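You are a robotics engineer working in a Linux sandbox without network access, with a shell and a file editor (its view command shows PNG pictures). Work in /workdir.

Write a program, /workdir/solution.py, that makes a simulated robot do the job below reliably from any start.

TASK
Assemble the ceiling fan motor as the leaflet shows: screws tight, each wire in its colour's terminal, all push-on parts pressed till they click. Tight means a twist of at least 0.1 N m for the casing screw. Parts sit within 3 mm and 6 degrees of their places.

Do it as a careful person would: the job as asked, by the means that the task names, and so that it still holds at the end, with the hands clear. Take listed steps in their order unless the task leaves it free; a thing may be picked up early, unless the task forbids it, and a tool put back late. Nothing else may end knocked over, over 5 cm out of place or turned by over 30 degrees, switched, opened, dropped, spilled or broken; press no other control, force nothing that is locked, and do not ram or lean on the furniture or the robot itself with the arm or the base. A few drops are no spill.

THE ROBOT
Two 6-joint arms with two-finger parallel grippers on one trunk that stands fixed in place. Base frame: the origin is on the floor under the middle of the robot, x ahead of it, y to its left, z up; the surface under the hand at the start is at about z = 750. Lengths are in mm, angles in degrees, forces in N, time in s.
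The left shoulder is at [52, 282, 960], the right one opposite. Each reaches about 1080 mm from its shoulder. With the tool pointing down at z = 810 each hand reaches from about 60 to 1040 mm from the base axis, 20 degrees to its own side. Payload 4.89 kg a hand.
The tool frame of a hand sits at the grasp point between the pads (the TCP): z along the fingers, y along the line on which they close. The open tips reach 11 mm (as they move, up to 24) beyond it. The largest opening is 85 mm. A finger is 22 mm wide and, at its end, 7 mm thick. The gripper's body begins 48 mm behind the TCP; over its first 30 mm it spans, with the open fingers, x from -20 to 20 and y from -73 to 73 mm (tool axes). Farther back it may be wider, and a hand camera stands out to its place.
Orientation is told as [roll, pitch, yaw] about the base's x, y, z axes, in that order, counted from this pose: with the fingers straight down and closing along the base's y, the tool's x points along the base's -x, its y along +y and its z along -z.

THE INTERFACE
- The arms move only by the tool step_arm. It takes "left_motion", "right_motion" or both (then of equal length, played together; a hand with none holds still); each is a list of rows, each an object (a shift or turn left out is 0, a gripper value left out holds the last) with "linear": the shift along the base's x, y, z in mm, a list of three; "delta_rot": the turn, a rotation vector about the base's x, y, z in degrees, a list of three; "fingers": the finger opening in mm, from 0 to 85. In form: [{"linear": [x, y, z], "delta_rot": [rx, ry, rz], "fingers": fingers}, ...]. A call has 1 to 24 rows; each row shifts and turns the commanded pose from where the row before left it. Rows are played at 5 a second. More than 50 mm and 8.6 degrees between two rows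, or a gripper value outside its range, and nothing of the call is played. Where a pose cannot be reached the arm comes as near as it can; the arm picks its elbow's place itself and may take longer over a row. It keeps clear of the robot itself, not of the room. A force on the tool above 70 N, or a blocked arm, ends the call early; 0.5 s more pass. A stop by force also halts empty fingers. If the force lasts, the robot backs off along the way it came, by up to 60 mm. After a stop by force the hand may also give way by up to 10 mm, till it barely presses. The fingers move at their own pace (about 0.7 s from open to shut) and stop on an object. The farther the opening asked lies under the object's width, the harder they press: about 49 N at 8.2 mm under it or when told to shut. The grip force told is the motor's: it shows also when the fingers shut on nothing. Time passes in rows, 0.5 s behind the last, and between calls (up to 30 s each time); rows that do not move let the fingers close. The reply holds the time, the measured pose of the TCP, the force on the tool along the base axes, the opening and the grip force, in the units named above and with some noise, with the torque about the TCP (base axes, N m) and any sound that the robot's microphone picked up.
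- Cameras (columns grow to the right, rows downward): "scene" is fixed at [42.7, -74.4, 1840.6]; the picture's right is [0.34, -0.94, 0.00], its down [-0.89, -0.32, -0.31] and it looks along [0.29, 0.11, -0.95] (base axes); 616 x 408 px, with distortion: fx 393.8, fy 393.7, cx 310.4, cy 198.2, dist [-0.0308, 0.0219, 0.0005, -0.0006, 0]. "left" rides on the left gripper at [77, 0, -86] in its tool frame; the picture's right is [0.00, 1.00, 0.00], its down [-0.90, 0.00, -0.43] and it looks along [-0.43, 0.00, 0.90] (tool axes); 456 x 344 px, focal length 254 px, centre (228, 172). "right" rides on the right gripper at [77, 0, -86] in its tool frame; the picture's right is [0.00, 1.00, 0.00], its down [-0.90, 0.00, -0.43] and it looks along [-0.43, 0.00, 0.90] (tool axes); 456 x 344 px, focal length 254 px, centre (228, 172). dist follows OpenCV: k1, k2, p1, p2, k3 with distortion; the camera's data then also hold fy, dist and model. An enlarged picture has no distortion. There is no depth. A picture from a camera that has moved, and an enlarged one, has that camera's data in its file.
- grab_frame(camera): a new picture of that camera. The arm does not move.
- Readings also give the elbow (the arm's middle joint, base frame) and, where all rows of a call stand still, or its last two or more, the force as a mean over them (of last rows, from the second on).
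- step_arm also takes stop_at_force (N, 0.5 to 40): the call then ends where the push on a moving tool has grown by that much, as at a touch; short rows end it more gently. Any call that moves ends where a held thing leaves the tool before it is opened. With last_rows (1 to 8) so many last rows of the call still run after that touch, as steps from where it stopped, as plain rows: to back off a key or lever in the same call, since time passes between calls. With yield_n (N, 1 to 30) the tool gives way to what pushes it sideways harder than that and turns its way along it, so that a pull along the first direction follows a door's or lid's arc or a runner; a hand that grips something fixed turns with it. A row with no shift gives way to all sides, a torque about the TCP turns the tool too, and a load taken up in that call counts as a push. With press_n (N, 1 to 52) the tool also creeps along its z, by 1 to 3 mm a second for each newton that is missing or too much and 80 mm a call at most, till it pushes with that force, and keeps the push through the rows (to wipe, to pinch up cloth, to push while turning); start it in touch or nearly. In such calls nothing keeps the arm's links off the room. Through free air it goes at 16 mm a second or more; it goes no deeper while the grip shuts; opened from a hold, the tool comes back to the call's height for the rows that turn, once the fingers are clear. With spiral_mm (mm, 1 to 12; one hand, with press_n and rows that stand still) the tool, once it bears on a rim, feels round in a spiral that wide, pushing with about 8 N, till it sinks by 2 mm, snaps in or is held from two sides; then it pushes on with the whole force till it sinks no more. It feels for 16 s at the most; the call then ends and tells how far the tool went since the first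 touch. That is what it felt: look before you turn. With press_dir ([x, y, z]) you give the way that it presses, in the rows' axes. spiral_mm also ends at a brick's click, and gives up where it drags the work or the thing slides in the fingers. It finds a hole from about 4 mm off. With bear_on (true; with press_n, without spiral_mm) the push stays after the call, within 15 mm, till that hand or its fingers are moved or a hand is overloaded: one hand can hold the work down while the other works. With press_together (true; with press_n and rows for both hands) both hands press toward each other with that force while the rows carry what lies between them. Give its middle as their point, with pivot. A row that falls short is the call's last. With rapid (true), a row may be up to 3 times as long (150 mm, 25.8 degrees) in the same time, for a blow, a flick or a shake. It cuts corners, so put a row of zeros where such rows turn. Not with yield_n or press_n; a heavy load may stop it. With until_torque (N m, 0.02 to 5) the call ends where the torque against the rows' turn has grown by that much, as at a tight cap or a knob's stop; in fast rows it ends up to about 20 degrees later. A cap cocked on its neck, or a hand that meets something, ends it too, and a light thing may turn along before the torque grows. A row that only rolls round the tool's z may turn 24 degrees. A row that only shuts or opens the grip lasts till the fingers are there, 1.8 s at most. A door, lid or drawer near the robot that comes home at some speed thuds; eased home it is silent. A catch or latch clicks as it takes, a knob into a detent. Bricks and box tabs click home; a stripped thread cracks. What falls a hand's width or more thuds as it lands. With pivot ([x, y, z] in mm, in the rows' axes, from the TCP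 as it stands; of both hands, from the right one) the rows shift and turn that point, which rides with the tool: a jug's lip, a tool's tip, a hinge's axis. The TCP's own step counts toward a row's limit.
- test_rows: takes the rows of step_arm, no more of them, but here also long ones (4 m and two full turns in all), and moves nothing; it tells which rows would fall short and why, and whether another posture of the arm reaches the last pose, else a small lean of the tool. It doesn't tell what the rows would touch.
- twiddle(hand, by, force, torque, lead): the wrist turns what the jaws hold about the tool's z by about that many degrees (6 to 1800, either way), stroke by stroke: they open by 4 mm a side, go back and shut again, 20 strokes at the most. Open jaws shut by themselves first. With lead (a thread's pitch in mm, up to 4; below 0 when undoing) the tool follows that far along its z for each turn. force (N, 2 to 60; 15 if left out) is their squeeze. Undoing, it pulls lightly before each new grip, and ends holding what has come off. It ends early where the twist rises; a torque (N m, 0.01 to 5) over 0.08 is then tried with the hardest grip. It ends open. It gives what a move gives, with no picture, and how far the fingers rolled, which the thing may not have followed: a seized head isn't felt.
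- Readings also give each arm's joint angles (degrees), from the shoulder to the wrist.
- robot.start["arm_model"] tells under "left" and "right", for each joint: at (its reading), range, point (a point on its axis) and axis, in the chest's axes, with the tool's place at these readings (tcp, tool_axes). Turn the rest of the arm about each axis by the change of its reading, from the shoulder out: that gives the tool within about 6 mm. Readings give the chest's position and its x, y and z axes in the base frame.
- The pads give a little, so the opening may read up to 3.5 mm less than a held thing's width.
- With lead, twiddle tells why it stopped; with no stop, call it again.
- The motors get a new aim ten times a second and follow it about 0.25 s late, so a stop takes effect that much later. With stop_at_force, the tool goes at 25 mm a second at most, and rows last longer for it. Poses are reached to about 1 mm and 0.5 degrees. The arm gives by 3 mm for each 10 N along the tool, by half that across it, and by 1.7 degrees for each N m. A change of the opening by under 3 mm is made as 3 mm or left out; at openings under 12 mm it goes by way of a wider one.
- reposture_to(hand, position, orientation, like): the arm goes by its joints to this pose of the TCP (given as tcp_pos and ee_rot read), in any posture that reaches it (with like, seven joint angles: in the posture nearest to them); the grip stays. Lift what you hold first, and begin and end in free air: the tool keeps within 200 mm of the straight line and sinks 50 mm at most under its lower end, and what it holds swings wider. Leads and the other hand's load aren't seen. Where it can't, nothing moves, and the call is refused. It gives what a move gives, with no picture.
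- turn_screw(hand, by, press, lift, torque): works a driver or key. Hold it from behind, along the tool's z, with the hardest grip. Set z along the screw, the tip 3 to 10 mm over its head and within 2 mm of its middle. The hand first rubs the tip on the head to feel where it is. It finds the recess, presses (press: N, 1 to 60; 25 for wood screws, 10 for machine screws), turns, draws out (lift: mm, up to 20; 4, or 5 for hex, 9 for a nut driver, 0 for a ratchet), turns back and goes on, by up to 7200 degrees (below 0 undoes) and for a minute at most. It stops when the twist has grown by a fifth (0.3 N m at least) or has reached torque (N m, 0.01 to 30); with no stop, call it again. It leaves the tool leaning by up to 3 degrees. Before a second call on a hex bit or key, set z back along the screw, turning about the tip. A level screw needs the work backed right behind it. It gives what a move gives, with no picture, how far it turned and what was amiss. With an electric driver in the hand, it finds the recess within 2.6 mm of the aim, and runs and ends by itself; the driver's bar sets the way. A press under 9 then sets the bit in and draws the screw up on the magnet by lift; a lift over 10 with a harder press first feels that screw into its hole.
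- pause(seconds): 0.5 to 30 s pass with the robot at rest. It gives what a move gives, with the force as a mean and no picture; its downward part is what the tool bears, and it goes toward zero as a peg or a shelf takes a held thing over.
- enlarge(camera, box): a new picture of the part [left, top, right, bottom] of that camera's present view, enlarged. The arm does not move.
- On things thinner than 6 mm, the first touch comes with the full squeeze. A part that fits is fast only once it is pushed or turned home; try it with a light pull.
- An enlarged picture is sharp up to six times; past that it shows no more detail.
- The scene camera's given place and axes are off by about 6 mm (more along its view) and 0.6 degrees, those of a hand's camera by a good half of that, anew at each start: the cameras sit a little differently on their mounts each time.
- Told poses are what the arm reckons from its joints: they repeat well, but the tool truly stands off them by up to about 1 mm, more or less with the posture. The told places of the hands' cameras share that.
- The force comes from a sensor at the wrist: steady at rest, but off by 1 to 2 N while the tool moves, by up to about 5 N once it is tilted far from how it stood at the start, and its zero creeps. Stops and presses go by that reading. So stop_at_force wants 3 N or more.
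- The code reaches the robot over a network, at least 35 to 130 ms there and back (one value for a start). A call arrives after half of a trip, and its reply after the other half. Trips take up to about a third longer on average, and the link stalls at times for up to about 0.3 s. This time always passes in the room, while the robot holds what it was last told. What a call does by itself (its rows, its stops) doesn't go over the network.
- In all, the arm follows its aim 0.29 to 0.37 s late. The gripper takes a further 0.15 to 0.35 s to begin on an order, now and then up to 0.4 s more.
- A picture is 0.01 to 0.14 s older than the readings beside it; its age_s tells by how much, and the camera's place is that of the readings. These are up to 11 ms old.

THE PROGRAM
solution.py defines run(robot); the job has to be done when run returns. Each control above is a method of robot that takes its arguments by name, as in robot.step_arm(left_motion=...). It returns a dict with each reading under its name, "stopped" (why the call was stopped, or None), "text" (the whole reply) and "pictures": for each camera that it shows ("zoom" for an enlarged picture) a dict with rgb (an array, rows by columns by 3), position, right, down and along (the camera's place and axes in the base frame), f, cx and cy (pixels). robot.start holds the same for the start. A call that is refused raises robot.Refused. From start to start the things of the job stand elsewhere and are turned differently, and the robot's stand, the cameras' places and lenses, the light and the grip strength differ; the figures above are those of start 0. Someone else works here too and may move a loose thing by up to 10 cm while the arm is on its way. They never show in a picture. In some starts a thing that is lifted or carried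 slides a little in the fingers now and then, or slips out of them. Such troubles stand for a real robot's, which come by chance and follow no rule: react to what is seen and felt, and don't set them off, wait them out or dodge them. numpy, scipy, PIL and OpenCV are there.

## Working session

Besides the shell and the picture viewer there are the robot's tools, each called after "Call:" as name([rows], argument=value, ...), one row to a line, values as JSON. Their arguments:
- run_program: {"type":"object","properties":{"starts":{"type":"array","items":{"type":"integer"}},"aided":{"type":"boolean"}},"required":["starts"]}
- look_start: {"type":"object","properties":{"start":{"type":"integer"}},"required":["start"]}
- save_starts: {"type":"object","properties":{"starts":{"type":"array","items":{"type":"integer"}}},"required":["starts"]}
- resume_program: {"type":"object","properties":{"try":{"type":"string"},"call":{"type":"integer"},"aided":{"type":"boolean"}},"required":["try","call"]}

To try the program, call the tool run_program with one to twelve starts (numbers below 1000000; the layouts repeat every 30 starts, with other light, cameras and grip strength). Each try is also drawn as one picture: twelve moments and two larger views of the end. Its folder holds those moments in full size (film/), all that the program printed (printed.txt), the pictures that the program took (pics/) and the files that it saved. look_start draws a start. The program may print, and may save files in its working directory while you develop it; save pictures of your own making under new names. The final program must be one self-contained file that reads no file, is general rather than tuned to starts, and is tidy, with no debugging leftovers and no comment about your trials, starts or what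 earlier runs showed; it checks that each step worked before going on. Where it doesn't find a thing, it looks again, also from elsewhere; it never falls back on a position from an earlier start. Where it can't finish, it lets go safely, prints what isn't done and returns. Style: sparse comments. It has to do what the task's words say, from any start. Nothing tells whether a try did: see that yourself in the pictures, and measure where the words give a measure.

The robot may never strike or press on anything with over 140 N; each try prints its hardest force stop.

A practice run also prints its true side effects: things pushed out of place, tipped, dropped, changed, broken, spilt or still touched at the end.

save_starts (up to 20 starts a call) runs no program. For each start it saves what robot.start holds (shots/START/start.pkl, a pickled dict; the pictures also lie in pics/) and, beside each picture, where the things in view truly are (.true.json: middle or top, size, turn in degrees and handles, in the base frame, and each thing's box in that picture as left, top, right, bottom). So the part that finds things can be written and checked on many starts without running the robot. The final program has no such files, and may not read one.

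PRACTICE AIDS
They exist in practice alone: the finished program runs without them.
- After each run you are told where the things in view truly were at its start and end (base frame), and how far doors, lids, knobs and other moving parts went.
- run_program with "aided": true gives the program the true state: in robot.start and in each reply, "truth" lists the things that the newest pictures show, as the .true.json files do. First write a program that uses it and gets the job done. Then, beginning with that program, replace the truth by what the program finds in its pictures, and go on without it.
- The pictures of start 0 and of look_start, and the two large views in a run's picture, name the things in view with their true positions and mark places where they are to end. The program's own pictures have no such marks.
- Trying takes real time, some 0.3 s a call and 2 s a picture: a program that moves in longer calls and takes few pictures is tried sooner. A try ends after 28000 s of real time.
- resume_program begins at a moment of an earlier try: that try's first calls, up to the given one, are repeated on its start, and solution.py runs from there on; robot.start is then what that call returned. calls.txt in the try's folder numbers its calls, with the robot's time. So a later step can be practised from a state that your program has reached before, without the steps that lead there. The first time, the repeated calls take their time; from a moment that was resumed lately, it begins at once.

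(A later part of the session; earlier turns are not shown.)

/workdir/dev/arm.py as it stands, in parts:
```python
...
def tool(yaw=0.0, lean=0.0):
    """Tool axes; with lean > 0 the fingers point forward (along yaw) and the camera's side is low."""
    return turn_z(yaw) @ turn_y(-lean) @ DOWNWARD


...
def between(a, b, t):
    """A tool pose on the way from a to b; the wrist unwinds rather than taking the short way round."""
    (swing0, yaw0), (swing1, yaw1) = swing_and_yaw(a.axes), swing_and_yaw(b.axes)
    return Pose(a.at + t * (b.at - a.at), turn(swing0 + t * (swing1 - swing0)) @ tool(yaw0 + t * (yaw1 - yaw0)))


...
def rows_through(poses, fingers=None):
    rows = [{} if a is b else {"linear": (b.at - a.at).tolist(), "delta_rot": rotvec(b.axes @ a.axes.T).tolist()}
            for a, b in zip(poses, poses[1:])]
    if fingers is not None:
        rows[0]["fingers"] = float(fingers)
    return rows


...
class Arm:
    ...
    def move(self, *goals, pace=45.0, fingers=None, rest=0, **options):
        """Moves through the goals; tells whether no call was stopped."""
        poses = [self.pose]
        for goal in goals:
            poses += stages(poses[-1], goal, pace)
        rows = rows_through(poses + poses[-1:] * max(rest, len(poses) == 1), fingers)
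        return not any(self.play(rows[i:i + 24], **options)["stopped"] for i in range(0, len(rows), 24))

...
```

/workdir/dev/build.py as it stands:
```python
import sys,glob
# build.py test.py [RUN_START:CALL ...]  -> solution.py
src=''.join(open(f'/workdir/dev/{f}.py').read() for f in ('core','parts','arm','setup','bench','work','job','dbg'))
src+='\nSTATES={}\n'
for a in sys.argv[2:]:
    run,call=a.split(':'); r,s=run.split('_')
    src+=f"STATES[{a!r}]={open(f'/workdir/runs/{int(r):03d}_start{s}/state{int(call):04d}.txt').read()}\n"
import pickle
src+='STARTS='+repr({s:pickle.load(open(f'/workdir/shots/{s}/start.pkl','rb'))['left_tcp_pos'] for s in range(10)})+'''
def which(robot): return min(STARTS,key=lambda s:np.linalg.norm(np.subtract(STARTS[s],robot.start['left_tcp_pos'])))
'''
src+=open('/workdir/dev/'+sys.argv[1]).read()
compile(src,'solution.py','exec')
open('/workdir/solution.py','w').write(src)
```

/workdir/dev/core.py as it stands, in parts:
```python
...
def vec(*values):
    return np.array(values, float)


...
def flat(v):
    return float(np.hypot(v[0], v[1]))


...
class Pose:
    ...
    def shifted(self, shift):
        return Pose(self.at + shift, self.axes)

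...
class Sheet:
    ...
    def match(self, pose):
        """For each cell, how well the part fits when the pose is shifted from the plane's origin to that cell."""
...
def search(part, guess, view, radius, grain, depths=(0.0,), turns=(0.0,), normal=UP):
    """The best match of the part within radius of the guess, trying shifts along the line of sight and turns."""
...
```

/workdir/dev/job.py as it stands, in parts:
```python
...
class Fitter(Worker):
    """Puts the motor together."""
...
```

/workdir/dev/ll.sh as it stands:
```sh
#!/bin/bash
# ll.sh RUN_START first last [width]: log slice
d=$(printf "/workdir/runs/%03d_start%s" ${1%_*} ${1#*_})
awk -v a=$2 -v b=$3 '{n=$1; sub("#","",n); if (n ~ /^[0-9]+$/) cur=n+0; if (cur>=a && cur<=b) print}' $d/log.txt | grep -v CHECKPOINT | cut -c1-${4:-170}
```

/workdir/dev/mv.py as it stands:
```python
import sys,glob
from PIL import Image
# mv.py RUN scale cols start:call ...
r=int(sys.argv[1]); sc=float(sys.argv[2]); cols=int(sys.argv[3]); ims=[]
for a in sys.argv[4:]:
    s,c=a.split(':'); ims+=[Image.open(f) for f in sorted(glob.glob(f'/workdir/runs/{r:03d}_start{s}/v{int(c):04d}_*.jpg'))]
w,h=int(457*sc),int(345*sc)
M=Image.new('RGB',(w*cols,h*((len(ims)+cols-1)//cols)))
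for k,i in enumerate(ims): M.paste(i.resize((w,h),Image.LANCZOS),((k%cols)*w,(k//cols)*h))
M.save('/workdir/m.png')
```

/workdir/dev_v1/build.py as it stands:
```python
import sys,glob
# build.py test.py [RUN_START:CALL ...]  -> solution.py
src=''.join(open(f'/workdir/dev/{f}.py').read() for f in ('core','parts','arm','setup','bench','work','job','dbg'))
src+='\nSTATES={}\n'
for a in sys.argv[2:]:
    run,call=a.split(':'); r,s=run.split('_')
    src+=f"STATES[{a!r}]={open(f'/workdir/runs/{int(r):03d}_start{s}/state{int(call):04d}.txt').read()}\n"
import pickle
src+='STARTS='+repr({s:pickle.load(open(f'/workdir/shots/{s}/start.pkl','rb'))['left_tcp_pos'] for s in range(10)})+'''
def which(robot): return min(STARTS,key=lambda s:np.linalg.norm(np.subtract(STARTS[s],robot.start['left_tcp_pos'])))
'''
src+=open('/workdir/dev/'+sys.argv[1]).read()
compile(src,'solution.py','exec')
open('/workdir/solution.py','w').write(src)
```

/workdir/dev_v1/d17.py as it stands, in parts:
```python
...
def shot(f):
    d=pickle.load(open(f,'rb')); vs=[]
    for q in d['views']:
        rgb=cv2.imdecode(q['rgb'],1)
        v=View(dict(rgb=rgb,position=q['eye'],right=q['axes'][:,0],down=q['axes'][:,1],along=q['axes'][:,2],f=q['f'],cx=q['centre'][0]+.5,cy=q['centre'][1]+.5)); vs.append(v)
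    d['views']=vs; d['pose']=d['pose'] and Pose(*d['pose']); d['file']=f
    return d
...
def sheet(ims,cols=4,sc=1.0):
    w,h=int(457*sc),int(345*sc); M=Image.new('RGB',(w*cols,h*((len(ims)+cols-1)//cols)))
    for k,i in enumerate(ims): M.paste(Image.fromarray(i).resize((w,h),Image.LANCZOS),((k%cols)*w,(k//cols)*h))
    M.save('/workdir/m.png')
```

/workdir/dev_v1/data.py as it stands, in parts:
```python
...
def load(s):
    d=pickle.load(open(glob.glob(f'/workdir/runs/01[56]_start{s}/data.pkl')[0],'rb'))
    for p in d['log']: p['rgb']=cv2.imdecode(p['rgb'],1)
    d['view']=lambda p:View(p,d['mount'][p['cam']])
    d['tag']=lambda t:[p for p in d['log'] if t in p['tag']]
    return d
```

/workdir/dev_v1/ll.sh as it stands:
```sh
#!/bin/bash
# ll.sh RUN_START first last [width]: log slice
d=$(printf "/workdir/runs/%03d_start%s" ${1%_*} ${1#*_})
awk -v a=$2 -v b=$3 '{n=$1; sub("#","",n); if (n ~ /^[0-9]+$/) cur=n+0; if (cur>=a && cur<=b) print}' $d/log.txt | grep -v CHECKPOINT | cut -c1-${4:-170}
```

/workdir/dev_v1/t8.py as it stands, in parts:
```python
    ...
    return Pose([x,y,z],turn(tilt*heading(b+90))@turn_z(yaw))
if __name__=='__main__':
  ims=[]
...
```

```bash
cd /workdir && ls runs/032_start18/pics | head -80 | grep png | tr '\n' ' '; grep "spot spacer" runs/032_start1[378]/log.txt | cut -c1-140 | head -24; grep " test " runs/032_start17/log.txt | sed -n '20,26p' | cut -c1-200;  python3 dev/mv.py 32 0.9 4 19:277 14:842 18:331 12:624 && cp m.png m1.png
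```

```text
000_left.png 000_right.png 000_scene.png 003_left.png 006_zoom.png 008_zoom.png 011_zoom.png 014_zoom.png 017_zoom.png 019_zoom.png 021_zoom.png 024_left.png 025_zoom.png 026_zoom.png 028_left.png 029_zoom.png 030_zoom.png 034_zoom.png 037_zoom.png 039_zoom.png 043_zoom.png 045_zoom.png 048_zoom.png 050_zoom.png 053_right.png 054_zoom.png 055_zoom.png 057_right.png 058_zoom.png 059_zoom.png 062_zoom.png 064_zoom.png 068_zoom.png 070_zoom.png 075_zoom.png 078_zoom.png 093_zoom.png 112_zoom.png 115_zoom.png 119_zoom.png runs/032_start13/log.txt:#54 t67 spot spacer (([131.0,-338.0] 0.86) ([-212.0,24.0] 0.52))
runs/032_start13/log.txt:#165 t258 spot spacer (([131.0,-339.0] 0.79) ([93.0,-421.0] 0.43))
runs/032_start13/log.txt:#231 t353 spot spacer (([131.0,-338.0] 0.83) ([94.0,-421.0] 0.43))
runs/032_start17/log.txt:#54 t62 spot spacer (([-221.0,366.0] 0.65) ([107.0,-412.0] 0.63))
runs/032_start17/log.txt:#171 t234 spot spacer (([-124.0,-204.0] 0.51) ([-159.0,90.0] 0.39))
runs/032_start17/log.txt:#220 t307 spot spacer (([-220.0,366.0] 0.65) ([-148.0,342.0] 0.50))
runs/032_start17/log.txt:#235 t315 spot spacer (([15.0,115.0] 0.44) ([-141.0,169.0] 0.41))
runs/032_start17/log.txt:#282 t384 spot spacer (([-191.0,-13.0] 0.50) ([-142.0,274.0] 0.47))
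runs/032_start17/log.txt:#291 t394 spot spacer (([-160.0,85.0] 0.48) ([-162.0,5.0] 0.47))
runs/032_start17/log.txt:#351 t466 spot spacer (([-173.0,-44.0] 0.67) ([-146.0,147.0] 0.61))
runs/032_start17/log.txt:#360 t476 spot spacer (([-159.0,81.0] 0.50) ([-158.0,-4.0] 0.42))
runs/032_start18/log.txt:#54 t66 spot spacer (([-215.0,322.0] 0.87) ([-159.0,91.0] 0.49))
runs/032_start18/log.txt:#174 t252 spot spacer (([14.0,117.0] 0.52) ([-150.0,344.0] 0.46))
runs/032_start18/log.txt:#224 t328 spot spacer (([-215.0,322.0] 0.87) ([-149.0,341.0] 0.52))
runs/032_start18/log.txt:#239 t338 spot spacer (([-110.0,-200.0] 0.43) ([-149.0,343.0] 0.39))
runs/032_start18/log.txt:#291 t428 spot spacer (([-214.0,323.0] 0.84) ([-145.0,156.0] 0.56))
runs/032_start18/log.txt:#306 t437 spot spacer (([14.0,116.0] 0.48) ([-123.0,-205.0] 0.46))
  312 test l left hand would fall short: row 8 (row 8: the arm would meet the robot's body; short by 24.0 mm and 0.0 degrees; another posture of the arm reaches th
  313 test l left hand would fall short: row 8 (row 8: the arm would meet the robot's body; short by 21.0 mm and 0.0 degrees; another posture of the arm reaches th
  314 test l left hand would fall short: row 8 (row 8: the arm would meet the robot's body; short by 26.0 mm and 0.0 degrees; another posture of the arm reaches th
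  315 test l left hand would fall short: row 8 (row 8: the arm would meet the robot's body; short by 22.0 mm and 0.0 degrees; another posture of the arm reaches th
  316 test l left hand would fall short: row 2, 3, 4, 5, 7, 8 (row 2: the arm would meet the robot's body; short by 36.0 mm and 17.0 degrees; another posture of th
  317 test l left hand would fall short: row 8 (row 8: the arm would meet the robot's body; short by 24.0 mm and 0.0 degrees; another posture of the arm reaches th
  318 test l left hand would fall short: row 2, 3, 4, 5, 8 (row 2: the arm would meet the robot's body; short by 11.0 mm and 7.0 degrees; another posture of the ar
```

View /workdir/m1.png

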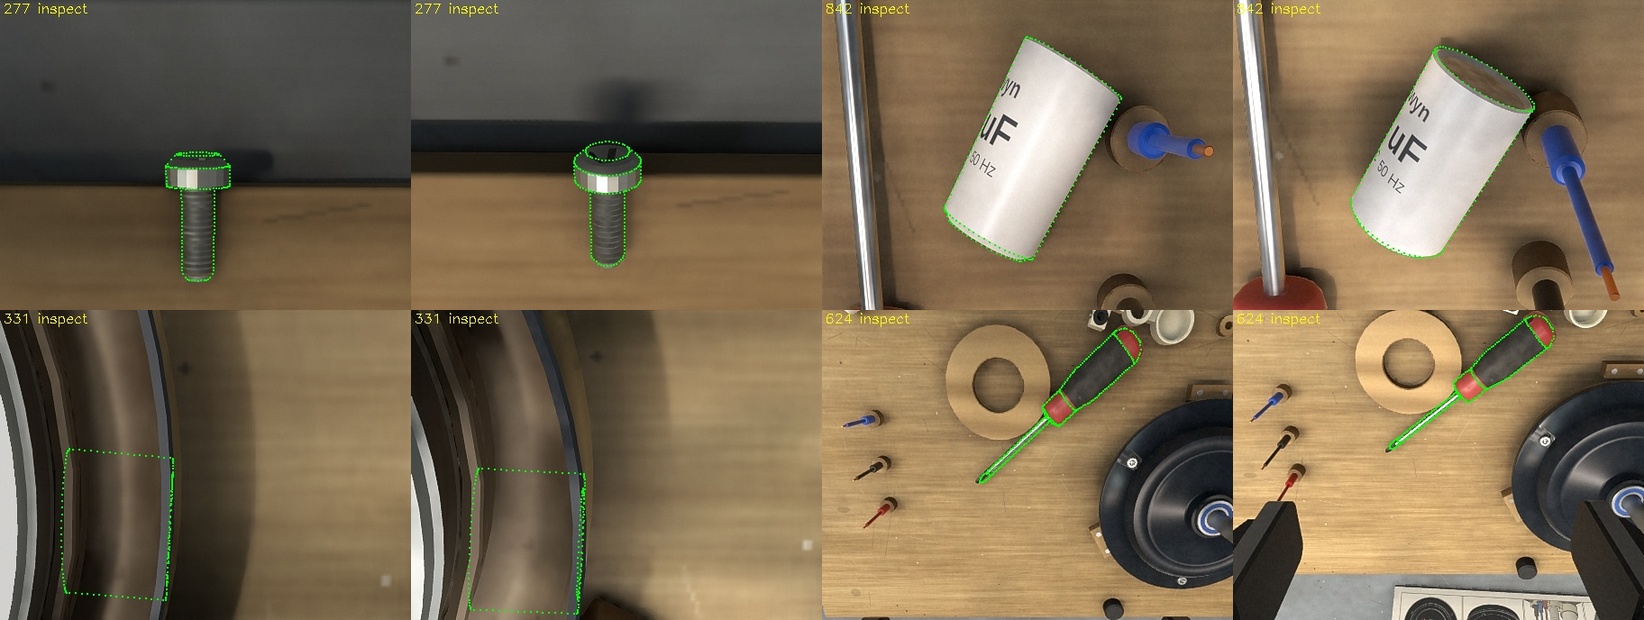

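```bash
cd /workdir && dev/ll.sh 32_18 150 174 260 | grep -v measure | head -24; grep "spacer" runs/032_start14/log.txt | cut -c1-140 | head -8; dev/ll.sh 32_13 54 54 200 | head -20
```

```text
  150 R2  p[415.6,10.2,928.8] r[-0.3,-1.4,0.1] F[0.7,0.1,0.2] op23.2 g0 
  151 R9  f=85 p[431.6,8.5,1028.9] r[-0.2,0.0,-0.3] F[0.7,-0.1,0.3] op85.2 g0 
  153 R7  f=85 p[345.5,9.0,995.5] r[0.2,-0.1,0.2] F[0.7,-0.4,0.6] op85.2 g0 
#154 t238 STEP 4 spacer
  156 R8  f=85 p[482.8,10.0,971.5] r[-0.3,0.1,-0.3] F[0.6,-0.1,0.1] op85.2 g0 
  158 R6  f=85 p[417.8,10.6,954.8] r[0.2,0.2,0.2] F[0.7,-0.4,0.3] op85.2 g0 
  160 L7  p[269.8,129.6,1480.4] r[-0.1,0.1,0.0] F[-0.1,-0.6,-0.9] op85.2 g0 
  161 test r right hand would fall short: row 10 (row 10: the arm would meet the other arm; short by 26.0 mm and 0.0 degrees; another posture of the arm reaches th
  162 test r right hand would fall short: row 8 (row 8: the arm would meet the robot's body; short by 22.0 mm and 0.0 degrees; another posture of the arm reaches t
  163 test r right hand would fall short: row 6, 7, 8, 9, 10 (row 6: the arm would meet the other arm; short by 15.0 mm and 0.0 degrees; another posture of the arm
  164 test r right hand would fall short: row 2, 3, 4, 5, 8 (row 2: the arm would meet the other arm; short by 27.0 mm and 5.0 degrees; another posture of the arm 
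  165 test r right hand would fall short: row 8 (row 8: the arm would meet the robot's body; short by 16.0 mm and 0.0 degrees; another posture of the arm reaches t
  166 test r right hand would fall short: row 2, 3, 4, 5, 8 (row 2: the arm would meet the other arm; short by 40.0 mm and 11.0 degrees; another posture of the arm
  167 test r right hand would fall short: row 2, 3, 4, 5, 6, 7, 8, 9, 10, 11 (row 2: joint 6 at its end (1 is at the shoulder); short by 73.0 mm and 26.0 degrees; 
  168 test r right hand would fall short: row 2, 3, 4, 5 (row 2: the arm would meet the other arm; short by 38.0 mm and 14.0 degrees; another posture of the arm re
  169 test r right hand would fall short: row 2, 3, 4, 5, 6, 7, 8, 9, 10, 11 (row 2: joint 6 at its end (1 is at the shoulder); short by 135.0 mm and 54.0 degrees;
  170 R15  p[429.8,-360.3,1439.3] r[0.0,-0.3,-0.2] F[0.9,-0.1,0.2] op85.2 g0 
  171 L16  f=85 p[363.7,129.9,1478.9] r[-0.3,0.0,0.0] F[0.5,-0.1,-0.5] op85.2 g0 left hand out of reach, approached as far as the arm can: row 3 (row 3: joint 3 at its end (1 is at the shoulder); short by 19.0 mm and 0.0 degrees)
#174 t252 spot spacer (([14.0,117.0] 0.52) ([-150.0,344.0] 0.46))
#54 t60 spot spacer (([-226.0,269.0] 0.59) ([137.0,-323.0] 0.53))
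#154 t219 STEP 4 spacer
#165 t231 inspect spacer right <186.4,229.8,760.1 t89.6 b-2 y3.0> 0.68
#167 t231 pick spacer right <186.4,229.8,777.1 t180.0 b0 y178.0> 22.15 34.15 100.07
#187 t266 inspect spacer right <453.9,-259.5,773.0 t91.3 b-90 y-93.3> 0.87
#188 t266 pick spacer right <453.9,-249.0,790.3 t180.0 b0 y90.4> 22.80 34.80 2.99
#198 t287 in hand spacer <-11.0,-0.0,17.4 t88.7 b180 y-3.7> <-10.5,0.2,17.1 t90.1 b180 y-3.7> 0.96
#210 t308 in hand spacer <-0.4,0.2,26.8 t179.6 b126 y-20.4> <-0.4,-0.6,26.3 t178.8 b160 y46.7> 0.95
#54 t67 casing <514.1,110.0,774.0 t0.4 b-12 y0.0> 0.73 [514.4,109.9,773.2] [0.1,0.2,0.4]
#54 t67 spot blue bearing (([-149.0,276.0] 0.97))
#54 t67 spot red bearing (([-149.0,348.0] 0.94) ([-25.0,-410.0] 0.41))
#54 t67 spot terminal holder (([-159.0,-75.0] 0.67) ([-145.0,-134.0] 0.37))
#54 t67 spot upper casing (([47.0,365.0] 0.64))
#54 t67 spot stator (([-108.0,-206.0] 0.53))
#54 t67 spot screwdriver (([-35.0,-403.0] 0.49) ([69.0,-422.0] 0.34))
#54 t67 spot rotor (([60.0,-215.0] 0.98))
#54 t67 spot stop collar (([-149.0,149.0] 0.96) ([131.0,-341.0] 0.44))
#54 t67 spot capacitor (([-174.0,-317.0] 0.81) ([-215.0,39.0] 0.50))
#54 t67 spot spacer (([131.0,-338.0] 0.86) ([-212.0,24.0] 0.52))
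#54 t67 spot rubber cap (([-150.0,158.0] 0.45) ([-213.0,48.0] 0.45))
#54 t67 spot red wire (([10.0,-331.0] 0.55))
#54 t67 spot blue wire (([-79.0,-330.0] 0.60))
#54 t67 spot black wire (([-37.0,-331.0] 0.66) ([14.0,100.0] 0.52))
#54 t67 spot screw (([-28.0,212.0] 0.51) ([19.0,122.0] 0.42) ([-225.0,11.0] 0.38) ([-222.0,49.0] 0.37) ([-208.0,273.0] 0.36))
#54 t67 STEP 1 red bearing
```

```bash
cd /workdir && python3 - <<'E'
import pickle
d=pickle.load(open('shots/18/start.pkl','rb'))
import json
print(json.dumps(d['arm_model'])[:1900])
E
sed -n 1,400p dev/core.py
```

```text
{"left": {"at": [9.54, 1.65, 0.01, 103.81, 105.46, 89.98, 9.54], "range": [[-170.0, 170.0], [-95.0, 112.0], [0.0, 0.0], [2.0, 164.0], [-66.0, 273.0], [-170.0, 170.0], [-175.0, 175.0]], "point": [[60.0, 420.0, 0.0], [37.1, 283.9, 0.0], [37.1, 283.9, 0.0], [70.9, 411.1, 424.8], [443.5, 348.4, 320.4], [422.4, 223.2, 320.4], [521.0, 206.6, 220.4]], "axis": [[0.0, 0.0, -1.0], [0.1658, 0.9862, 0.0], [0.0, 0.0, 0.0], [0.1658, 0.9862, 0.0], [-0.1658, -0.9862, 0.0], [0.9862, -0.1658, 0.0001], [0.0, 0.0004, 1.0]], "slides": [false, false, false, false, false, false, false], "tcp": [521.1, 206.5, 78.3], "tool_axes": [[-1.0, 0.0, 0.0], [0.0, 1.0, -0.0004], [0.0, -0.0004, -1.0]]}, "right": {"at": [3.12, 6.6, 0.0, 93.12, 99.72, 89.91, 3.39], "range": [[-170.0, 170.0], [-95.0, 112.0], [0.0, 0.0], [2.0, 164.0], [-66.0, 273.0], [-170.0, 170.0], [-175.0, 175.0]], "point": [[60.0, -420.0, 0.0], [52.5, -282.2, 0.0], [52.5, -282.2, 0.0], [108.4, -410.4, 422.2], [494.2, -389.3, 356.0], [487.3, -262.5, 356.0], [587.1, -256.9, 256.0]], "axis": [[0.0, 0.0, 1.0], [-0.0544, 0.9985, 0.0], [0.0, 0.0, 0.0], [-0.0544, 0.9985, 0.0], [0.0544, -0.9985, 0.0], [-0.9985, -0.0544, 0.0001], [-0.0001, 0.0015, -1.0]], "slides": [false, false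, false, false, false, false, false], "tcp": [587.1, -256.7, 113.9], "tool_axes": [[-1.0, 0.0047, 0.0001], [0.0047, 1.0, 0.0015], [-0.0001, 0.0015, -1.0]]}}
import re
from dataclasses import dataclass, replace
from typing import Callable

import cv2
import numpy as np
from scipy.optimize import least_squares
from scipy.spatial.transform import Rotation

UP = np.array([0.0, 0.0, 1.0])
DOWNWARD = np.diag([-1.0, 1.0, -1.0])

# Bounds on the logarithms of red over green, blue over green, and brightness against the picture's.
COLOURS = {
    "red": ((0.35, 9), (-0.35, 9), (-9, 9)),
    "blue": ((-9, 0), (0.24, 9), (-9, 9)),
    "brass": ((-0.2, 0.4), (-9, -0.12), (-9, 9)),
    "copper": ((0.3, 9), (-9, -0.25), (-9, 9)),
    "grey": ((-0.15, 0.13), (-0.18, 0.2), (-1.0, 9)),
    "black": ((-0.25, 0.25), (-0.3, 0.25), (-9, -0.4)),
}


def vec(*values):
    return np.array(values, float)


def unit(v):
    return np.asarray(v, float) / np.linalg.norm(v)


def turn(rotvec):
    return Rotation.from_rotvec(np.radians(rotvec)).as_matrix()


def turn_y(deg):
    return turn([0, deg, 0])


def turn_z(deg):
    return turn([0, 0, deg])


def rotvec(matrix):
    return np.degrees(Rotation.from_matrix(matrix).as_rotvec())


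def turn_onto(a, b):
    """The smallest rotation that takes direction a to direction b."""
    axis = np.cross(unit(a), unit(b))
    size = np.linalg.norm(axis)
    return turn(axis / max(size, 1e-9) * np.degrees(np.arctan2(size, unit(a) @ unit(b))))


def wrap(deg, period=360.0):
    return (deg + period / 2) % period - period / 2


def bearing(v):
    return float(np.degrees(np.arctan2(v[1], v[0])))


def heading(deg):
    return vec(np.cos(np.radians(deg)), np.sin(np.radians(deg)), 0)


def flat(v):
    return float(np.hypot(v[0], v[1]))


class View:
    """A picture with its camera; mount is the camera's correction (shift, turn) in its own axes."""

    def __init__(self, picture, mount=np.zeros(6), offset=np.zeros(3)):
        self.rgb = np.asarray(picture["rgb"], np.float32)[..., :3]
        self.told = (np.array(picture["position"], float) + offset,
                     np.array([picture["right"], picture["down"], picture["along"]], float).T)
        self.f = float(picture["f"])
        self.centre = vec(picture["cx"], picture["cy"]) - 0.5
        self.size = vec(self.rgb.shape[1], self.rgb.shape[0])
        self.log = np.log(cv2.GaussianBlur(self.rgb, (0, 0), 0.8) + 12)
        self.eye = self.told[0] + self.told[1] @ mount[:3]
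        self.axes = self.told[1] @ turn(mount[3:])
        self.cache = {}

    def rebase(self, frame):
        self.eye, self.axes = frame.local(self.eye), frame.axes.T @ self.axes
        return self

    def blurred(self, sigma):
        sigma = round(2 * sigma) / 2
        if sigma not in self.cache:
            self.cache[sigma] = cv2.GaussianBlur(self.log, (0, 0), sigma) if sigma > 0.9 else self.log
        return self.cache[sigma]

    def mask(self, colour):
        if colour not in self.cache:
            red, green, blue = np.moveaxis(self.log, 2, 0)
            tones = np.dstack([red - green, blue - green, green - np.percentile(green, 65)])
            low, high = np.array(COLOURS[colour]).T
            self.cache[colour] = np.all((tones > low) & (tones < high), axis=2).astype(np.float32)
        return self.cache[colour]

    def project(self, points):
        local = (np.asarray(points, float) - self.eye) @ self.axes
        return self.f * local[..., :2] / np.maximum(local[..., 2:], 1.0) + self.centre

    def ray(self, pixel):
        return unit(self.axes @ np.append((np.asarray(pixel) - self.centre) / self.f, 1))

    def on_level(self, pixel, z):
        ray = self.ray(pixel)
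        return self.eye + ray * (z - self.eye[2]) / ray[2]

    def scale(self, point):
        return self.f / np.linalg.norm(point - self.eye)

    def inside(self, pixels, margin=2):
        return np.all((pixels >= margin) & (pixels <= self.size - 1 - margin), axis=-1)

    def sample(self, image, pixels):
        grid = np.asarray(pixels, np.float32)
        grid = grid[None] if grid.ndim == 2 else grid
        out = cv2.remap(image, grid[..., 0], grid[..., 1], cv2.INTER_LINEAR, borderMode=cv2.BORDER_REPLICATE)
        return out[0] if np.ndim(pixels) == 2 else out


class Pose:
    def __init__(self, at, axes=np.eye(3)):
        self.at, self.axes = np.array(at, float), np.array(axes, float)

    @property
    def axis(self):
        return self.axes[:, 2]

    @property
    def tilt(self):
        return float(np.degrees(np.arccos(np.clip(self.axes[2, 2], -1, 1))))

    @property
    def yaw(self):
        return bearing((turn_onto(self.axis, UP) @ self.axes)[:, 0])

    def point(self, *local):
        return self.at + self.axes @ vec(*local)

    def local(self, point):
        return self.axes.T @ (point - self.at)

    def edges(self, edges):
        return np.hstack([edges[:, :3] @ self.axes.T + self.at, edges[:, 3:] @ self.axes.T])

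    def shifted(self, shift):
        return Pose(self.at + shift, self.axes)

    def nudged(self, change):
        return Pose(self.at + change[:3], turn(change[3:]) @ self.axes)

    def inverse(self):
        return Pose(-self.axes.T @ self.at, self.axes.T)

    def __matmul__(self, other):
        return Pose(self.point(*other.at), self.axes @ other.axes)


# A shape maps the eye's place to the edges seen from there: rows of point and tangent, in the part's axes.

def rim(radius, z=0.0, count=60, arc=(0, 360), at=(0, 0)):
    a = np.radians(arc[0] + (np.arange(count) + 0.5) * (arc[1] - arc[0]) / count)
    c, s, zero = np.cos(a), np.sin(a), np.zeros(count)
    return np.stack([at[0] + radius * c, at[1] + radius * s, z + zero, -s, c, zero], 1)


def line(a, b, count=12):
    a, b = np.asarray(a, float), np.asarray(b, float)
    t = (np.arange(count)[:, None] + 0.5) / count
    return np.hstack([a + t * (b - a), np.tile(unit(b - a), (count, 1))])


def turned(*corners, step=1.0, bands=()):
    """A solid of revolution from its (radius, z) corners, top first; bands are heights where its colour changes."""
    r, z = np.array([(0, corners[0][1]), *corners, (0, corners[-1][1])], float).T
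    dr, dz = np.diff(r), np.diff(z)
    sharp = np.abs(wrap(np.degrees(np.diff(np.arctan2(dz, dr))))) > 40
    circles = [rim(radius, height, int(np.ceil(6.3 * radius / step))) for radius, height in corners]
    strides = np.geomspace(0.4, 1.5 * (z[0] - z[-1]), 16)[:, None, None]

    def facing(points, i, eye):
        sight = eye - points
        outward = (sight[:, :2] * points[:, :2]).sum(1) / np.linalg.norm(points[:, :2], axis=1)
        return dr[i] * sight[:, 2] - dz[i] * outward > 0

    def shape(eye):
        edges = []
        for i, circle in enumerate(circles):
            above, below = facing(circle[:, :3], i, eye), facing(circle[:, :3], i + 1, eye)
            edges.append(circle[above | below if sharp[i] or z[i + 1] in bands else above ^ below])
        for i in np.flatnonzero(dz):
            cosine = (r[i] + dr[i] / dz[i] * (eye[2] - z[i])) / max(flat(eye), 1e-6)
            for side in (-1, 1) if abs(cosine) < 1 else ():
                spoke = heading(bearing(eye) + side * np.degrees(np.arccos(cosine)))
                ends = [r[k] * spoke + z[k] * UP for k in (i, i + 1)]
                edges.append(line(*ends, int(np.ceil(-dz[i] / step * flat(eye) / np.linalg.norm(eye)))))
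        edges = np.vstack(edges)
        sight = eye - edges[:, :3]
        along = edges[:, :3] + strides * sight / np.linalg.norm(sight, axis=1, keepdims=True)
        buried = np.linalg.norm(along[..., :2], axis=2) < np.interp(-along[..., 2], -z, r, 0, 0) - 0.15
        return edges[~buried.any(0)]

    return shape


def frame(low, high, z):
    corners = [(low[0], low[1], z), (high[0], low[1], z), (high[0], high[1], z), (low[0], high[1], z)]
    return np.vstack([line(a, b, int(flat(np.subtract(b, a)))) for a, b in zip(corners, corners[1:] + corners[:1])])


def fixed(*pieces):
    edges = np.vstack(pieces)
    return lambda eye: edges


def rims(*circles):
    return fixed(*[rim(radius, z) for radius, z in circles])


def joined(*shapes):
    return lambda eye: np.vstack([shape(eye) for shape in shapes])


def thrice(*pieces):
    return fixed(*[Pose(np.zeros(3), turn_z(angle)).edges(np.vstack(pieces)) for angle in (0, 120, 240)])


def trace(view, edges):
    pixels = view.project(edges[:, :3])
    along = view.project(edges[:, :3] + 0.05 * edges[:, 3:]) - pixels
    along /= np.linalg.norm(along, axis=1, keepdims=True) + 1e-12
    return pixels, np.stack([along[:, 1], -along[:, 0]], 1)


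def nearest_edges(view, edges, reach):
    """For each model point, the picture's edge within reach (pixels) across it, and how clear it is."""
    pixels, normals = trace(view, edges)
    offsets = np.arange(-np.ceil(reach) - 1.5, np.ceil(reach) + 1.6, 0.5)
    strip = view.sample(view.log, pixels[:, None] + offsets[None, :, None] * normals[:, None])
    slope = np.linalg.norm(strip[:, 2:] - strip[:, :-2], axis=2)
    offsets = offsets[1:-1]
    peak = (slope[:, 1:-1] >= slope[:, :-2]) & (slope[:, 1:-1] >= slope[:, 2:])
    merit = peak * np.sqrt(slope[:, 1:-1]) * np.exp(-(offsets[1:-1] / reach) ** 2)
    rows, best = np.arange(len(pixels)), merit.argmax(1) + 1
    before, at, after = slope[rows, best - 1], slope[rows, best], slope[rows, best + 1]
    shift = np.clip(0.25 * (after - before) / np.maximum(2 * at - before - after, 1e-6), -0.5, 0.5)
    weight = at ** 2 / (at ** 2 + 0.03 ** 2) * (merit.max(1) > 0) * view.inside(pixels)
    return pixels + (offsets[best] + shift)[:, None] * normals, normals, weight


def fit_pose(shape, guess, views, spread, reaches, start=np.zeros(6)):
    """Moves the shape onto the views' edges; spread is the trust in the guess (mm, degrees, base axes).
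    Returns the pose and, for the worst view, the share of the shape's edges that were met."""
    change, spread = np.array(start), np.asarray(spread, float)
    for reach in reaches:
        pose = guess.nudged(change)
        seen = []
        for view in views:
            edges, scale = shape(pose.local(view.eye)), view.scale(pose.at)
            window = max(2.0, reach * scale)
            seen.append((view, edges, scale, window, *nearest_edges(view, pose.edges(edges), window)))

        def misses(trial):
            moved = guess.nudged(trial)
            return [((view.project(edges[:, :3] @ moved.axes.T + moved.at) - at) * normal).sum(1) / (0.3 * window)
                    for view, edges, _, window, at, normal, _ in seen]

        clarity = np.concatenate([entry[-1] for entry in seen])
        for _ in range(4):
            miss = np.concatenate(misses(change))
            slopes = np.stack([(np.concatenate(misses(change + 0.01 * e)) - miss) / 0.01 for e in np.eye(6)], 1)
            weighted = slopes.T * (0.25 * clarity / (1 + miss ** 2))
            change -= np.linalg.solve(weighted @ slopes + np.diag(spread ** -2), weighted @ miss + change / spread ** 2)
    shares = [np.mean(weight * (np.abs(miss) * 0.3 * window < max(0.9, 0.3 * scale)))
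              for miss, (_, _, scale, window, _, _, weight) in zip(misses(change), seen)]
    return guess.nudged(change), float(min(shares))


def edge_field(log, faint=0.04, pool=0.0):
    """The edges' doubled direction as two pictures, about 1 long where an edge is clear."""
    gx, gy = [cv2.Sobel(log, cv2.CV_32F, dx, 1 - dx, scale=0.125) for dx in (1, 0)]
    xx, yy, xy = [cv2.GaussianBlur(w.sum(2), (0, 0), pool) if pool else w.sum(2) for w in (gx * gx, gy * gy, gx * gy)]
    return [wave / (xx + yy + np.float32(faint ** 2)) for wave in (xx - yy, 2 * xy)]


def likely_changes(shape, guess, view, spread, blur, count=12000):
    """The few changes of the pose, out of many scattered by spread, that suit the view's edges best."""
    edges = guess.edges(shape(guess.local(view.eye)))
    edges = edges[np.linspace(0, len(edges) - 1, 120).astype(int)]
    angle = 2 * np.arctan2(*trace(view, edges)[1].T[::-1])
    draws = np.random.default_rng(0).standard_t(4, (count, 6))
    changes = draws * spread
    turns = Rotation.from_rotvec(changes[:, 3:], degrees=True).as_matrix()
    pixels = view.project((edges[:, :3] - guess.at) @ turns.transpose(0, 2, 1) + guess.at + changes[:, None, :3])
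    cosine, sine = [view.sample(wave, pixels) for wave in edge_field(view.blurred(blur * view.scale(guess.at)))]
    score = (cosine * np.cos(angle) + sine * np.sin(angle)).mean(1) - 0.01 * np.log1p(draws ** 2).sum(1)
    best = []
    for i in np.argsort(-score)[:600]:
        if all(np.abs(pixels[i] - pixels[k]).mean() > 0.6 * blur * view.scale(guess.at) for k in best):
            best.append(i)
    return changes[best[:12]]


class Sheet:
    """A view redrawn on the xy plane of a pose, half (mm) to each side, for matching a part by edge direction."""

    def __init__(self, view, part, plane, half, grain):
        self.view, self.part, self.plane, self.grain = view, part, plane, grain
        self.middle = int(np.ceil((half + 1.2 * part.extent) / grain))
        pixels, scale = self.grid(1), view.scale(plane.at)
        valid = view.inside(pixels, 3)
        self.field = [wave * valid for wave in edge_field(view.sample(view.blurred(0.5 * grain * scale), pixels))]
        self.coloured = view.sample(view.mask(part.colour), pixels) * valid if part.colour else None
        self.distance = grain * np.hypot(*(np.indices(valid.shape) - self.middle))
        self.ripples = None
        if part.texture and scale > 4:
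            detail = view.sample(view.log - view.blurred(0.3 * scale), self.grid(3))
            self.ripples = [wave[::3, ::3] * valid for wave in edge_field(detail, 0.008, 1.5 / grain)]

    def grid(self, fine):
        x, y = np.meshgrid(*[np.arange(-self.middle * fine, self.middle * fine + 1) * self.grain / fine] * 2)
        return self.view.project(self.plane.at + np.dstack([x, y]) @ self.plane.axes[:, :2].T)

    def spot(self, row, column):
        return self.plane.point((column - self.middle) * self.grain, (row - self.middle) * self.grain, 0)

    def cast(self, points):
        eye, local = self.plane.local(self.view.eye), (points - self.plane.at) @ self.plane.axes
        return (eye[:2] + (local[:, :2] - eye[:2]) * eye[2] / (eye[2] - local[:, 2:])) / self.grain

    @staticmethod
    def gather(image, cells, weights):
        size = int(np.abs(cells).max()) + 2
        stencil = np.zeros((2 * size + 1, 2 * size + 1), np.float32)
        low, part = np.floor(cells).astype(int) + size, cells - np.floor(cells)
        for dx, dy in ((0, 0), (0, 1), (1, 0), (1, 1)):
            share = np.abs(1 - dx - part[:, 0]) * np.abs(1 - dy - part[:, 1]) / len(cells)
            np.add.at(stencil, (low[:, 1] + dy, low[:, 0] + dx), share * weights)
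        return cv2.filter2D(image, -1, stencil, borderType=cv2.BORDER_CONSTANT)

    def agreement(self, field, edges):
        cells = self.cast(edges[:, :3])
        along = self.cast(edges[:, :3] + 0.05 * edges[:, 3:]) - cells
        angle = 2 * np.arctan2(along[:, 1], along[:, 0])
        return -self.gather(field[0], cells, np.cos(angle)) - self.gather(field[1], cells, np.sin(angle))

    def match(self, pose):
        """For each cell, how well the part fits when the pose is shifted from the plane's origin to that cell."""
        eye = pose.local(self.view.eye)
        score = self.agreement(self.field, pose.edges(self.part.shape(eye)))
        if self.ripples:
            share = 0.4 * np.clip(2 * flat(eye) / np.linalg.norm(eye) - 0.8, 0, 1)
            score += share * self.agreement(self.ripples, pose.edges(self.part.texture(eye)))
        if self.coloured is not None:
            cover = self.gather(self.coloured, self.cast(pose.edges(self.part.flesh)[:, :3]), 1.0)
            score *= np.clip(0.2 + 1.3 * cover, 0, 1)
        return score

    def best(self, pose, radius):
        score = np.where(self.distance <= radius, self.match(pose), -1)
        return Pose(self.spot(*np.unravel_index(score.argmax(), score.shape)), pose.axes), float(score.max())


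def search(part, guess, view, radius, grain, depths=(0.0,), turns=(0.0,), normal=UP):
    """The best match of the part within radius of the guess, trying shifts along the line of sight and turns."""
    sight = unit(guess.at - view.eye)
    hits = []
    for depth in depths:
        plane = Pose(guess.at + depth * sight, turn_onto(UP, normal))
        sheet = Sheet(view, part, plane, radius, grain)
        hits += [sheet.best(Pose(plane.at, turn(angle * normal) @ guess.axes), radius) for angle in turns]
    return max(hits, key=lambda hit: hit[1])
```

```bash
cd /workdir && cat > dev/x8.py <<'E'

def run(robot):
    j = Fitter(robot)
    def table(arm, title, sign):
        print('==', title)
        for yaw, lean in ((0, 0), (0, -15), (0, -30), (0, -45), (30, -30), (-30, -30), (45, 0), (-45, 0), (90, 0), (-90, 0), (60, -30), (-60, -30), (90, -30), (-90, 30)):
            line = ''
            for x in (185, 200, 230, 264):
                for y in (230, 280, 335, 381, 430, 480, 540):
                    axes = tool(sign * yaw, lean)
                    hand = Pose(vec(x, sign * y, 756) - 22 * axes[:, 2], axes)
                    out = Pose([400, sign * y * 0.8, 900], axes)
                    poses = [arm.pose, between(arm.pose, out, 0.5), out, hand.shifted(-40 * hand.axis), hand]
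                    t = robot.test_rows(**{f"{arm.side}_motion": rows_through(poses, 35)})["text"]
                    m = re.search(r'fall short: row ([\d, ]+)', t)
                    bad = set(map(int, re.findall(r'\d+', m.group(1)))) if m else set()
                    line += '.' if not bad else '#' if 4 in bad else 'o' if 3 in bad else '?'
                line += ' '
            print(f'{yaw:4d} {lean:4d}', line)
    for arm in j.arms: arm.move(Pose([430, 360 * arm.sign, 1440], tool()))
    table(j.left, 'left own', 1)
    j.left.move(Pose([270, 130, 1480], tool()))
    table(j.right, 'right cross, left tucked', 1)
E
python3 dev/build.py x8.py
```

```text
(no output)
```

Call:
run_program(starts=[18], aided=true)

```text
start 18: the program ran to its end; ended at 121 s after 787 calls; force stops 0; side effects: none; picture: runs/034_start18/film.png
truly, at the start (base frame, mm): fan rotor middle [474.0, -205.0, 773.0], turned -90.0 degrees; wound stator middle [237.0, -188.0, 824.0], turned -100.0 degrees; brass spacer middle [196.0, 335.0, 758.0], turned 66.0 degrees; upper fan casing middle [454.0, 251.0, 784.0], turned -12.0 degrees; stop collar middle [264.0, 160.0, 775.0], turned -90.0 degrees; red-sealed bearing middle [264.0, 355.0, 775.0], turned -90.0 degrees; blue-sealed bearing middle [264.0, 285.0, 775.0], turned -90.0 degrees; nylon terminal holder middle [229.0, -22.0, 771.0], turned -163.0 degrees; running capacitor middle [286.0, -346.0, 776.0], turned -162.0 degrees; red wire tail middle [424.0, -320.0, 798.0], turned -90.0 degrees; blue wire tail middle [334.0, -320.0, 798.0], turned -90.0 degrees; black wire tail middle [379.0, -320.0, 798.0], turned -90.0 degrees; rubber shaft cap middle [577.0, -307.0, 770.0], turned 132.0 degrees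; fan leaflet middle [735.0, 41.0, 883.0], turned -87.0 degrees; lower fan casing middle [414.0, 10.0, 777.0], turned -90.0 degrees; fan job board middle [394.0, 10.0, 763.0], turned -90.0 degrees
truly, at the end (base frame, mm): fan rotor middle [474.0, -205.0, 773.0], turned -90.0 degrees; wound stator middle [237.0, -188.0, 824.0], turned -100.0 degrees; brass spacer middle [196.0, 335.0, 758.0], turned 66.0 degrees; upper fan casing middle [454.0, 251.0, 784.0], turned -12.0 degrees; stop collar middle [264.0, 160.0, 775.0], turned -90.0 degrees; red-sealed bearing middle [264.0, 355.0, 775.0], turned -90.0 degrees; blue-sealed bearing middle [264.0, 285.0, 775.0], turned -90.0 degrees; nylon terminal holder middle [229.0, -22.0, 771.0], turned -163.0 degrees; running capacitor middle [286.0, -346.0, 776.0], turned -162.0 degrees; red wire tail middle [424.0, -320.0, 798.0], turned -90.0 degrees; blue wire tail middle [334.0, -320.0, 798.0], turned -90.0 degrees; black wire tail middle [379.0, -320.0, 798.0], turned -90.0 degrees; rubber shaft cap middle [577.0, -307.0, 770.0], turned 132.0 degrees
== left own
   0    0 ####### ####### ####### .###### 
   0  -15 .###### .###### ..##### ....... 
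   0  -30 ....##. ....... ....... ....... 
   0  -45 ....... ....... ....... ....... 
  30  -30 ######. ..##... ....... ....... 
 -30  -30 ####### ....### ....... ....... 
  45    0 ####### ####### ####### .###### 
 -45    0 ####### ####### ####### .###### 
  90    0 ####### ####### ####### .###### 
 -90    0 ####### ####### ####### .###### 
  60  -30 ######. ######. ####... ....... 
 -60  -30 ####### ####### ....### .....## 
  90  -30 ####### ####### ######. #####.. 
 -90   30 ####### ####### #####.. #####.. 
== right cross, left tucked
   0    0 ..##### ..##### ...o#.# ......# 
   0  -15 ...##.# .....o# .....## .....## 
   0  -30 .....## .....## .....## .....## 
   0  -45 ....o## ....o## ....### ....### 
  30  -30 ####### ...o### ...o### ...#### 
 -30  -30 ####### ....... ......# ......# 
  45    0 ####### ####### ......# ......# 
 -45    0 ####### ####### ......# ......# 
  90    0 ####### ####### ....#.# ......# 
 -90    0 ####### ####### ....#.# ......# 
  60  -30 ####### ####### ..o#### ..o#### 
 -60  -30 ####### ####### ....... ....... 
  90  -30 ####### ####### ..##### ..o#### 
 -90   30 ####### ####### ..##### ..o####
```

```bash
cd /workdir && nproc; free -g | head -2; cat dev/t11.py dev/t12.py dev/d17.py | cut -c1-260; ls runs | tail -30 | tr '\n' ' '; du -sh runs
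```

```text
2
               total        used        free      shared  buff/cache   available
Mem:               3           0           3           0           0           3
exec(open('/workdir/dev/d17.py').read())
import collections
from multiprocessing import Pool
KEY={'red bearing': 'red-sealed', 'blue bearing': 'blue-sealed', 'upper casing': 'upper', 'screw': 'casing screw', 'rubber cap': 'shaft cap'}
def istrue(d,part,pose):
    for t in d['truth']:
        if KEY.get(part.name,part.name) in t['name'] and flat(pose.at[:2]-np.array(t['centre'][:2]))<(12 if part.name in('terminal holder','rubber cap','stator') or 'wire' in part.name else 4): return True
    return False
def one(f):
    d=shot(f); part=next(p for p in PARTS if p.name==d['part']); pose=d['pose']; V=d['views']
    bare=replace(part,colour=None)
    ag=[search(bare,pose,v,0,0.3+part.extent/110)[1] for v in V]
    cov=[float(v.sample(v.mask(part.colour),v.project(pose.edges(part.flesh)[:,:3])).mean()) for v in V]
    sh=pin_down(part,pose,V,0.5,1)[1]
    return part.name,istrue(d,part,pose),f.split('start')[1].replace('/d0',':')[:-4],np.mean(ag),min(ag),max(cov),min(cov),sh
fs=[d['file'] for d in shots('02[45]_start*','inspect','(?!screwdriver)')]
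R=Pool(8).map(one,fs); pickle.dump(R,open('/tmp/R.pkl','wb'))
for n in dict.fromkeys(r[0] for r in R):
    T=np.array([r[3:] for r in R if r[0]==n and r[1]])
    print(n,len(T),'min agree,minagree,maxcov,mincov,share',T.min(0).round(2),'med',np.median(T,0).round(2))
    for r in sorted([r for r in R if r[0]==n and not r[1]],key=lambda r:-r[3])[:3]: print('     false',r[2],np.round(r[3:],2))
exec(open('/workdir/dev/t11.py').read().split('def one')[0])
def one(f):
    d=shot(f); part=next(p for p in PARTS if p.name==d['part']); pose=d['pose']; V=d['views']
    level=762 if pose.at[2]-postures(part)[-1][1]>756 or part in (STATOR,UPPER_CASING) else 750
    p,s=identify(part,V,pose.at,level,12+0.1*(2.1*part.extent+28))
    return part.name,istrue(d,part,p) or part is DRIVER,f.split('start')[1].replace('/d0',':')[:-4],s,p.tilt
fs=[d['file'] for d in shots(sys.argv[1],'inspect','(?!.*bearing|rotor|upper|stop|terminal)')]
R=Pool(2).map(one,fs)
for n in dict.fromkeys(r[0] for r in R):
    print(n,[f'{r[3]:.2f}@{r[2]}' for r in sorted([r for r in R if r[0]==n and r[1]],key=lambda r:r[3])[:3]],'false',[f'{r[3]:.2f}@{r[2]}' for r in sorted([r for r in R if r[0]==n and not r[1]],key=lambda r:-r[3])[:3]])
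print([(r[2],round(r[4])) for r in R if r[0]=='stator' and r[4]>2])
# survey views of a run: loads pics + state
import pickle,glob,cv2,sys,json
exec(open('/workdir/dev/util.py').read())
for f in ('core','parts','arm','setup','bench'): exec(open(f'/workdir/dev/{f}.py').read())
def runpics(run,s):
    d=f'/workdir/runs/{run:03d}_start{s}'; out=[]
    for f in sorted(glob.glob(d+'/pics/*.png'),key=lambda f:int(f.split('/')[-1].split('_')[0])):
        if f.split('/')[-1].startswith('000'): continue
        p=json.load(open(f[:-4]+'.json')); p['file']=f; out.append(p)
    return out
exec(open('/workdir/dev/dbg.py').read().replace("open('log.txt', 'w', buffering=1)","None"))
class Fitter: pass
def state(run,s,i=0):
    f=sorted(glob.glob(f'/workdir/runs/{run:03d}_start{s}/state*.txt'))[i]
    SEEN.clear(); return unplain(eval(open(f).read())[1],None)
def survey(run,s):
    j=state(run,s); P=runpics(run,s); views=[]
    for i,p in enumerate(P[:40]):
        if round(p['f'])==254 and i>0 and round(P[i+1]['f'])>400 and len(views)<12:
            arm=j.left if 'left' in p['file'] else j.right
            for q in P[i:i+3]:
                q['rgb']=np.array(Image.open(q['file']).convert('RGB')); views.append(View(q,arm.mount,arm.offset))
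    return j,views
def shot(f):
    d=pickle.load(open(f,'rb')); vs=[]
    for q in d['views']:
        rgb=cv2.imdecode(q['rgb'],1)
        v=View(dict(rgb=rgb,position=q['eye'],right=q['axes'][:,0],down=q['axes'][:,1],along=q['axes'][:,2],f=q['f'],cx=q['centre'][0]+.5,cy=q['centre'][1]+.5)); vs.append(v)
    d['views']=vs; d['pose']=d['pose'] and Pose(*d['pose']); d['file']=f
    return d
def shots(pattern,what,part):
    import re,os
    for lg in sorted(glob.glob(f'/workdir/runs/{pattern}/log.txt')):
        for l in open(lg):
            m=re.match(rf'#(\d+) t\d+ ({what}) ({part})',l)
            f=m and os.path.dirname(lg)+f'/d{int(m[1]):04d}.pkl'
            if m and os.path.exists(f): yield shot(f)
def draw(view,shape,pose,im=None):
    im=np.clip(view.rgb,0,255).astype(np.uint8).copy() if im is None else im
    for u,w in view.project(pose.edges(shape(pose.local(view.eye)))[:,:3]):
        x,y=int(round(u)),int(round(w))
        if 0<=x<im.shape[1]-1 and 0<=y<im.shape[0]-1: im[y:y+2,x:x+2]=(0,255,0)
    return im
def sheet(ims,cols=4,sc=1.0):
    w,h=int(457*sc),int(345*sc); M=Image.new('RGB',(w*cols,h*((len(ims)+cols-1)//cols)))
    for k,i in enumerate(ims): M.paste(Image.fromarray(i).resize((w,h),Image.LANCZOS),((k%cols)*w,(k//cols)*h))
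    M.save('/workdir/m.png')
025_start36 025_start37 025_start38 025_start39 025_start65 025_start67 026_start1 026_start3 026_start30 026_start38 026_start5 026_start6 026_start7 026_start9 027_start30 028_start6 029_start7 030_start30 031_start30 032_start10 032_start11 032_start12 032_start13 032_start14 032_start15 032_start16 032_start17 032_start18 032_start19 034_start18 2.7G	runs
```

```bash
cd /workdir && cat > dev/t13.py <<'E'
exec(open('/workdir/dev/d17.py').read())
import json,os,re
KEY={'red bearing': 'red-sealed', 'blue bearing': 'blue-sealed', 'upper casing': 'upper', 'screw': 'casing screw', 'rubber cap': 'shaft cap'}
def listing(pat):
    out=[]
    for lg in sorted(glob.glob(f'/workdir/runs/{pat}/log.txt')):
        L=open(lg).read().split('\n')
        for i,l in enumerate(L):
            m=re.match(r'#(\d+) t\d+ inspect (.*) (left|right) <.*> ([\d.-]+)',l)
            if not m: continue
            f=os.path.dirname(lg)+f'/d{int(m[1]):04d}.pkl'
            if not os.path.exists(f): continue
            d=pickle.load(open(f,'rb')); at=d['pose'][0]; part=m[2]
            if d['truth']:
                ok=any(KEY.get(part,part) in t['name'] and flat(at[:2]-np.array(t['centre'][:2]))<(5 if part in('screw','spacer','stop collar','capacitor') else 20) for t in d['truth'])
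            else:
                ok=float(m[4])>0.56 and not (part=='spacer' and re.search('start1[378]',f))
            out.append((part,ok,f,float(m[4])))
    return out
if __name__=='__main__':
    R=listing('02[4-9]_start*')+listing('03[0-2]_start*')
    pickle.dump(R,open('/tmp/L.pkl','wb'))
    import collections
    print(collections.Counter((r[0],r[1]) for r in R))
    S=[r for r in R if r[0]=='spacer']
    T=[r for r in S if r[1]]; F=sorted([r for r in S if not r[1]],key=lambda r:-r[3])
    T=sorted(T,key=lambda r:r[3])
    ims=[]
    for r in T[:12]+T[12::3][:8]+F[:20]:
        d=shot(r[2]); im=np.clip(d['views'][0].rgb,0,255).astype(np.uint8).copy(); cv2.putText(im,f"{r[1]} {r[3]} {r[2][14:].replace('_start','_').replace('/d0',':')[:-4]}",(3,30),0,1,(255,255,0),2); ims.append(im)
    sheet(ims,8,0.45)
E
python3 dev/t13.py
```

```text
Counter({('screw', True): 120, ('spacer', False): 52, ('rotor', True): 41, ('stator', True): 39, ('red bearing', True): 37, ('spacer', True): 35, ('upper casing', True): 33, ('blue bearing', True): 32, ('capacitor', True): 31, ('screwdriver', False): 27, ('stop collar', True): 26, ('black wire', True): 25, ('terminal holder', True): 24, ('red wire', True): 23, ('blue wire', True): 23, ('rubber cap', True): 23, ('rotor', False): 22, ('screw', False): 11, ('screwdriver', True): 11, ('rubber cap', False): 7, ('black wire', False): 3, ('stator', False): 2, ('upper casing', False): 2, ('red wire', False): 1, ('stop collar', False): 1})
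```

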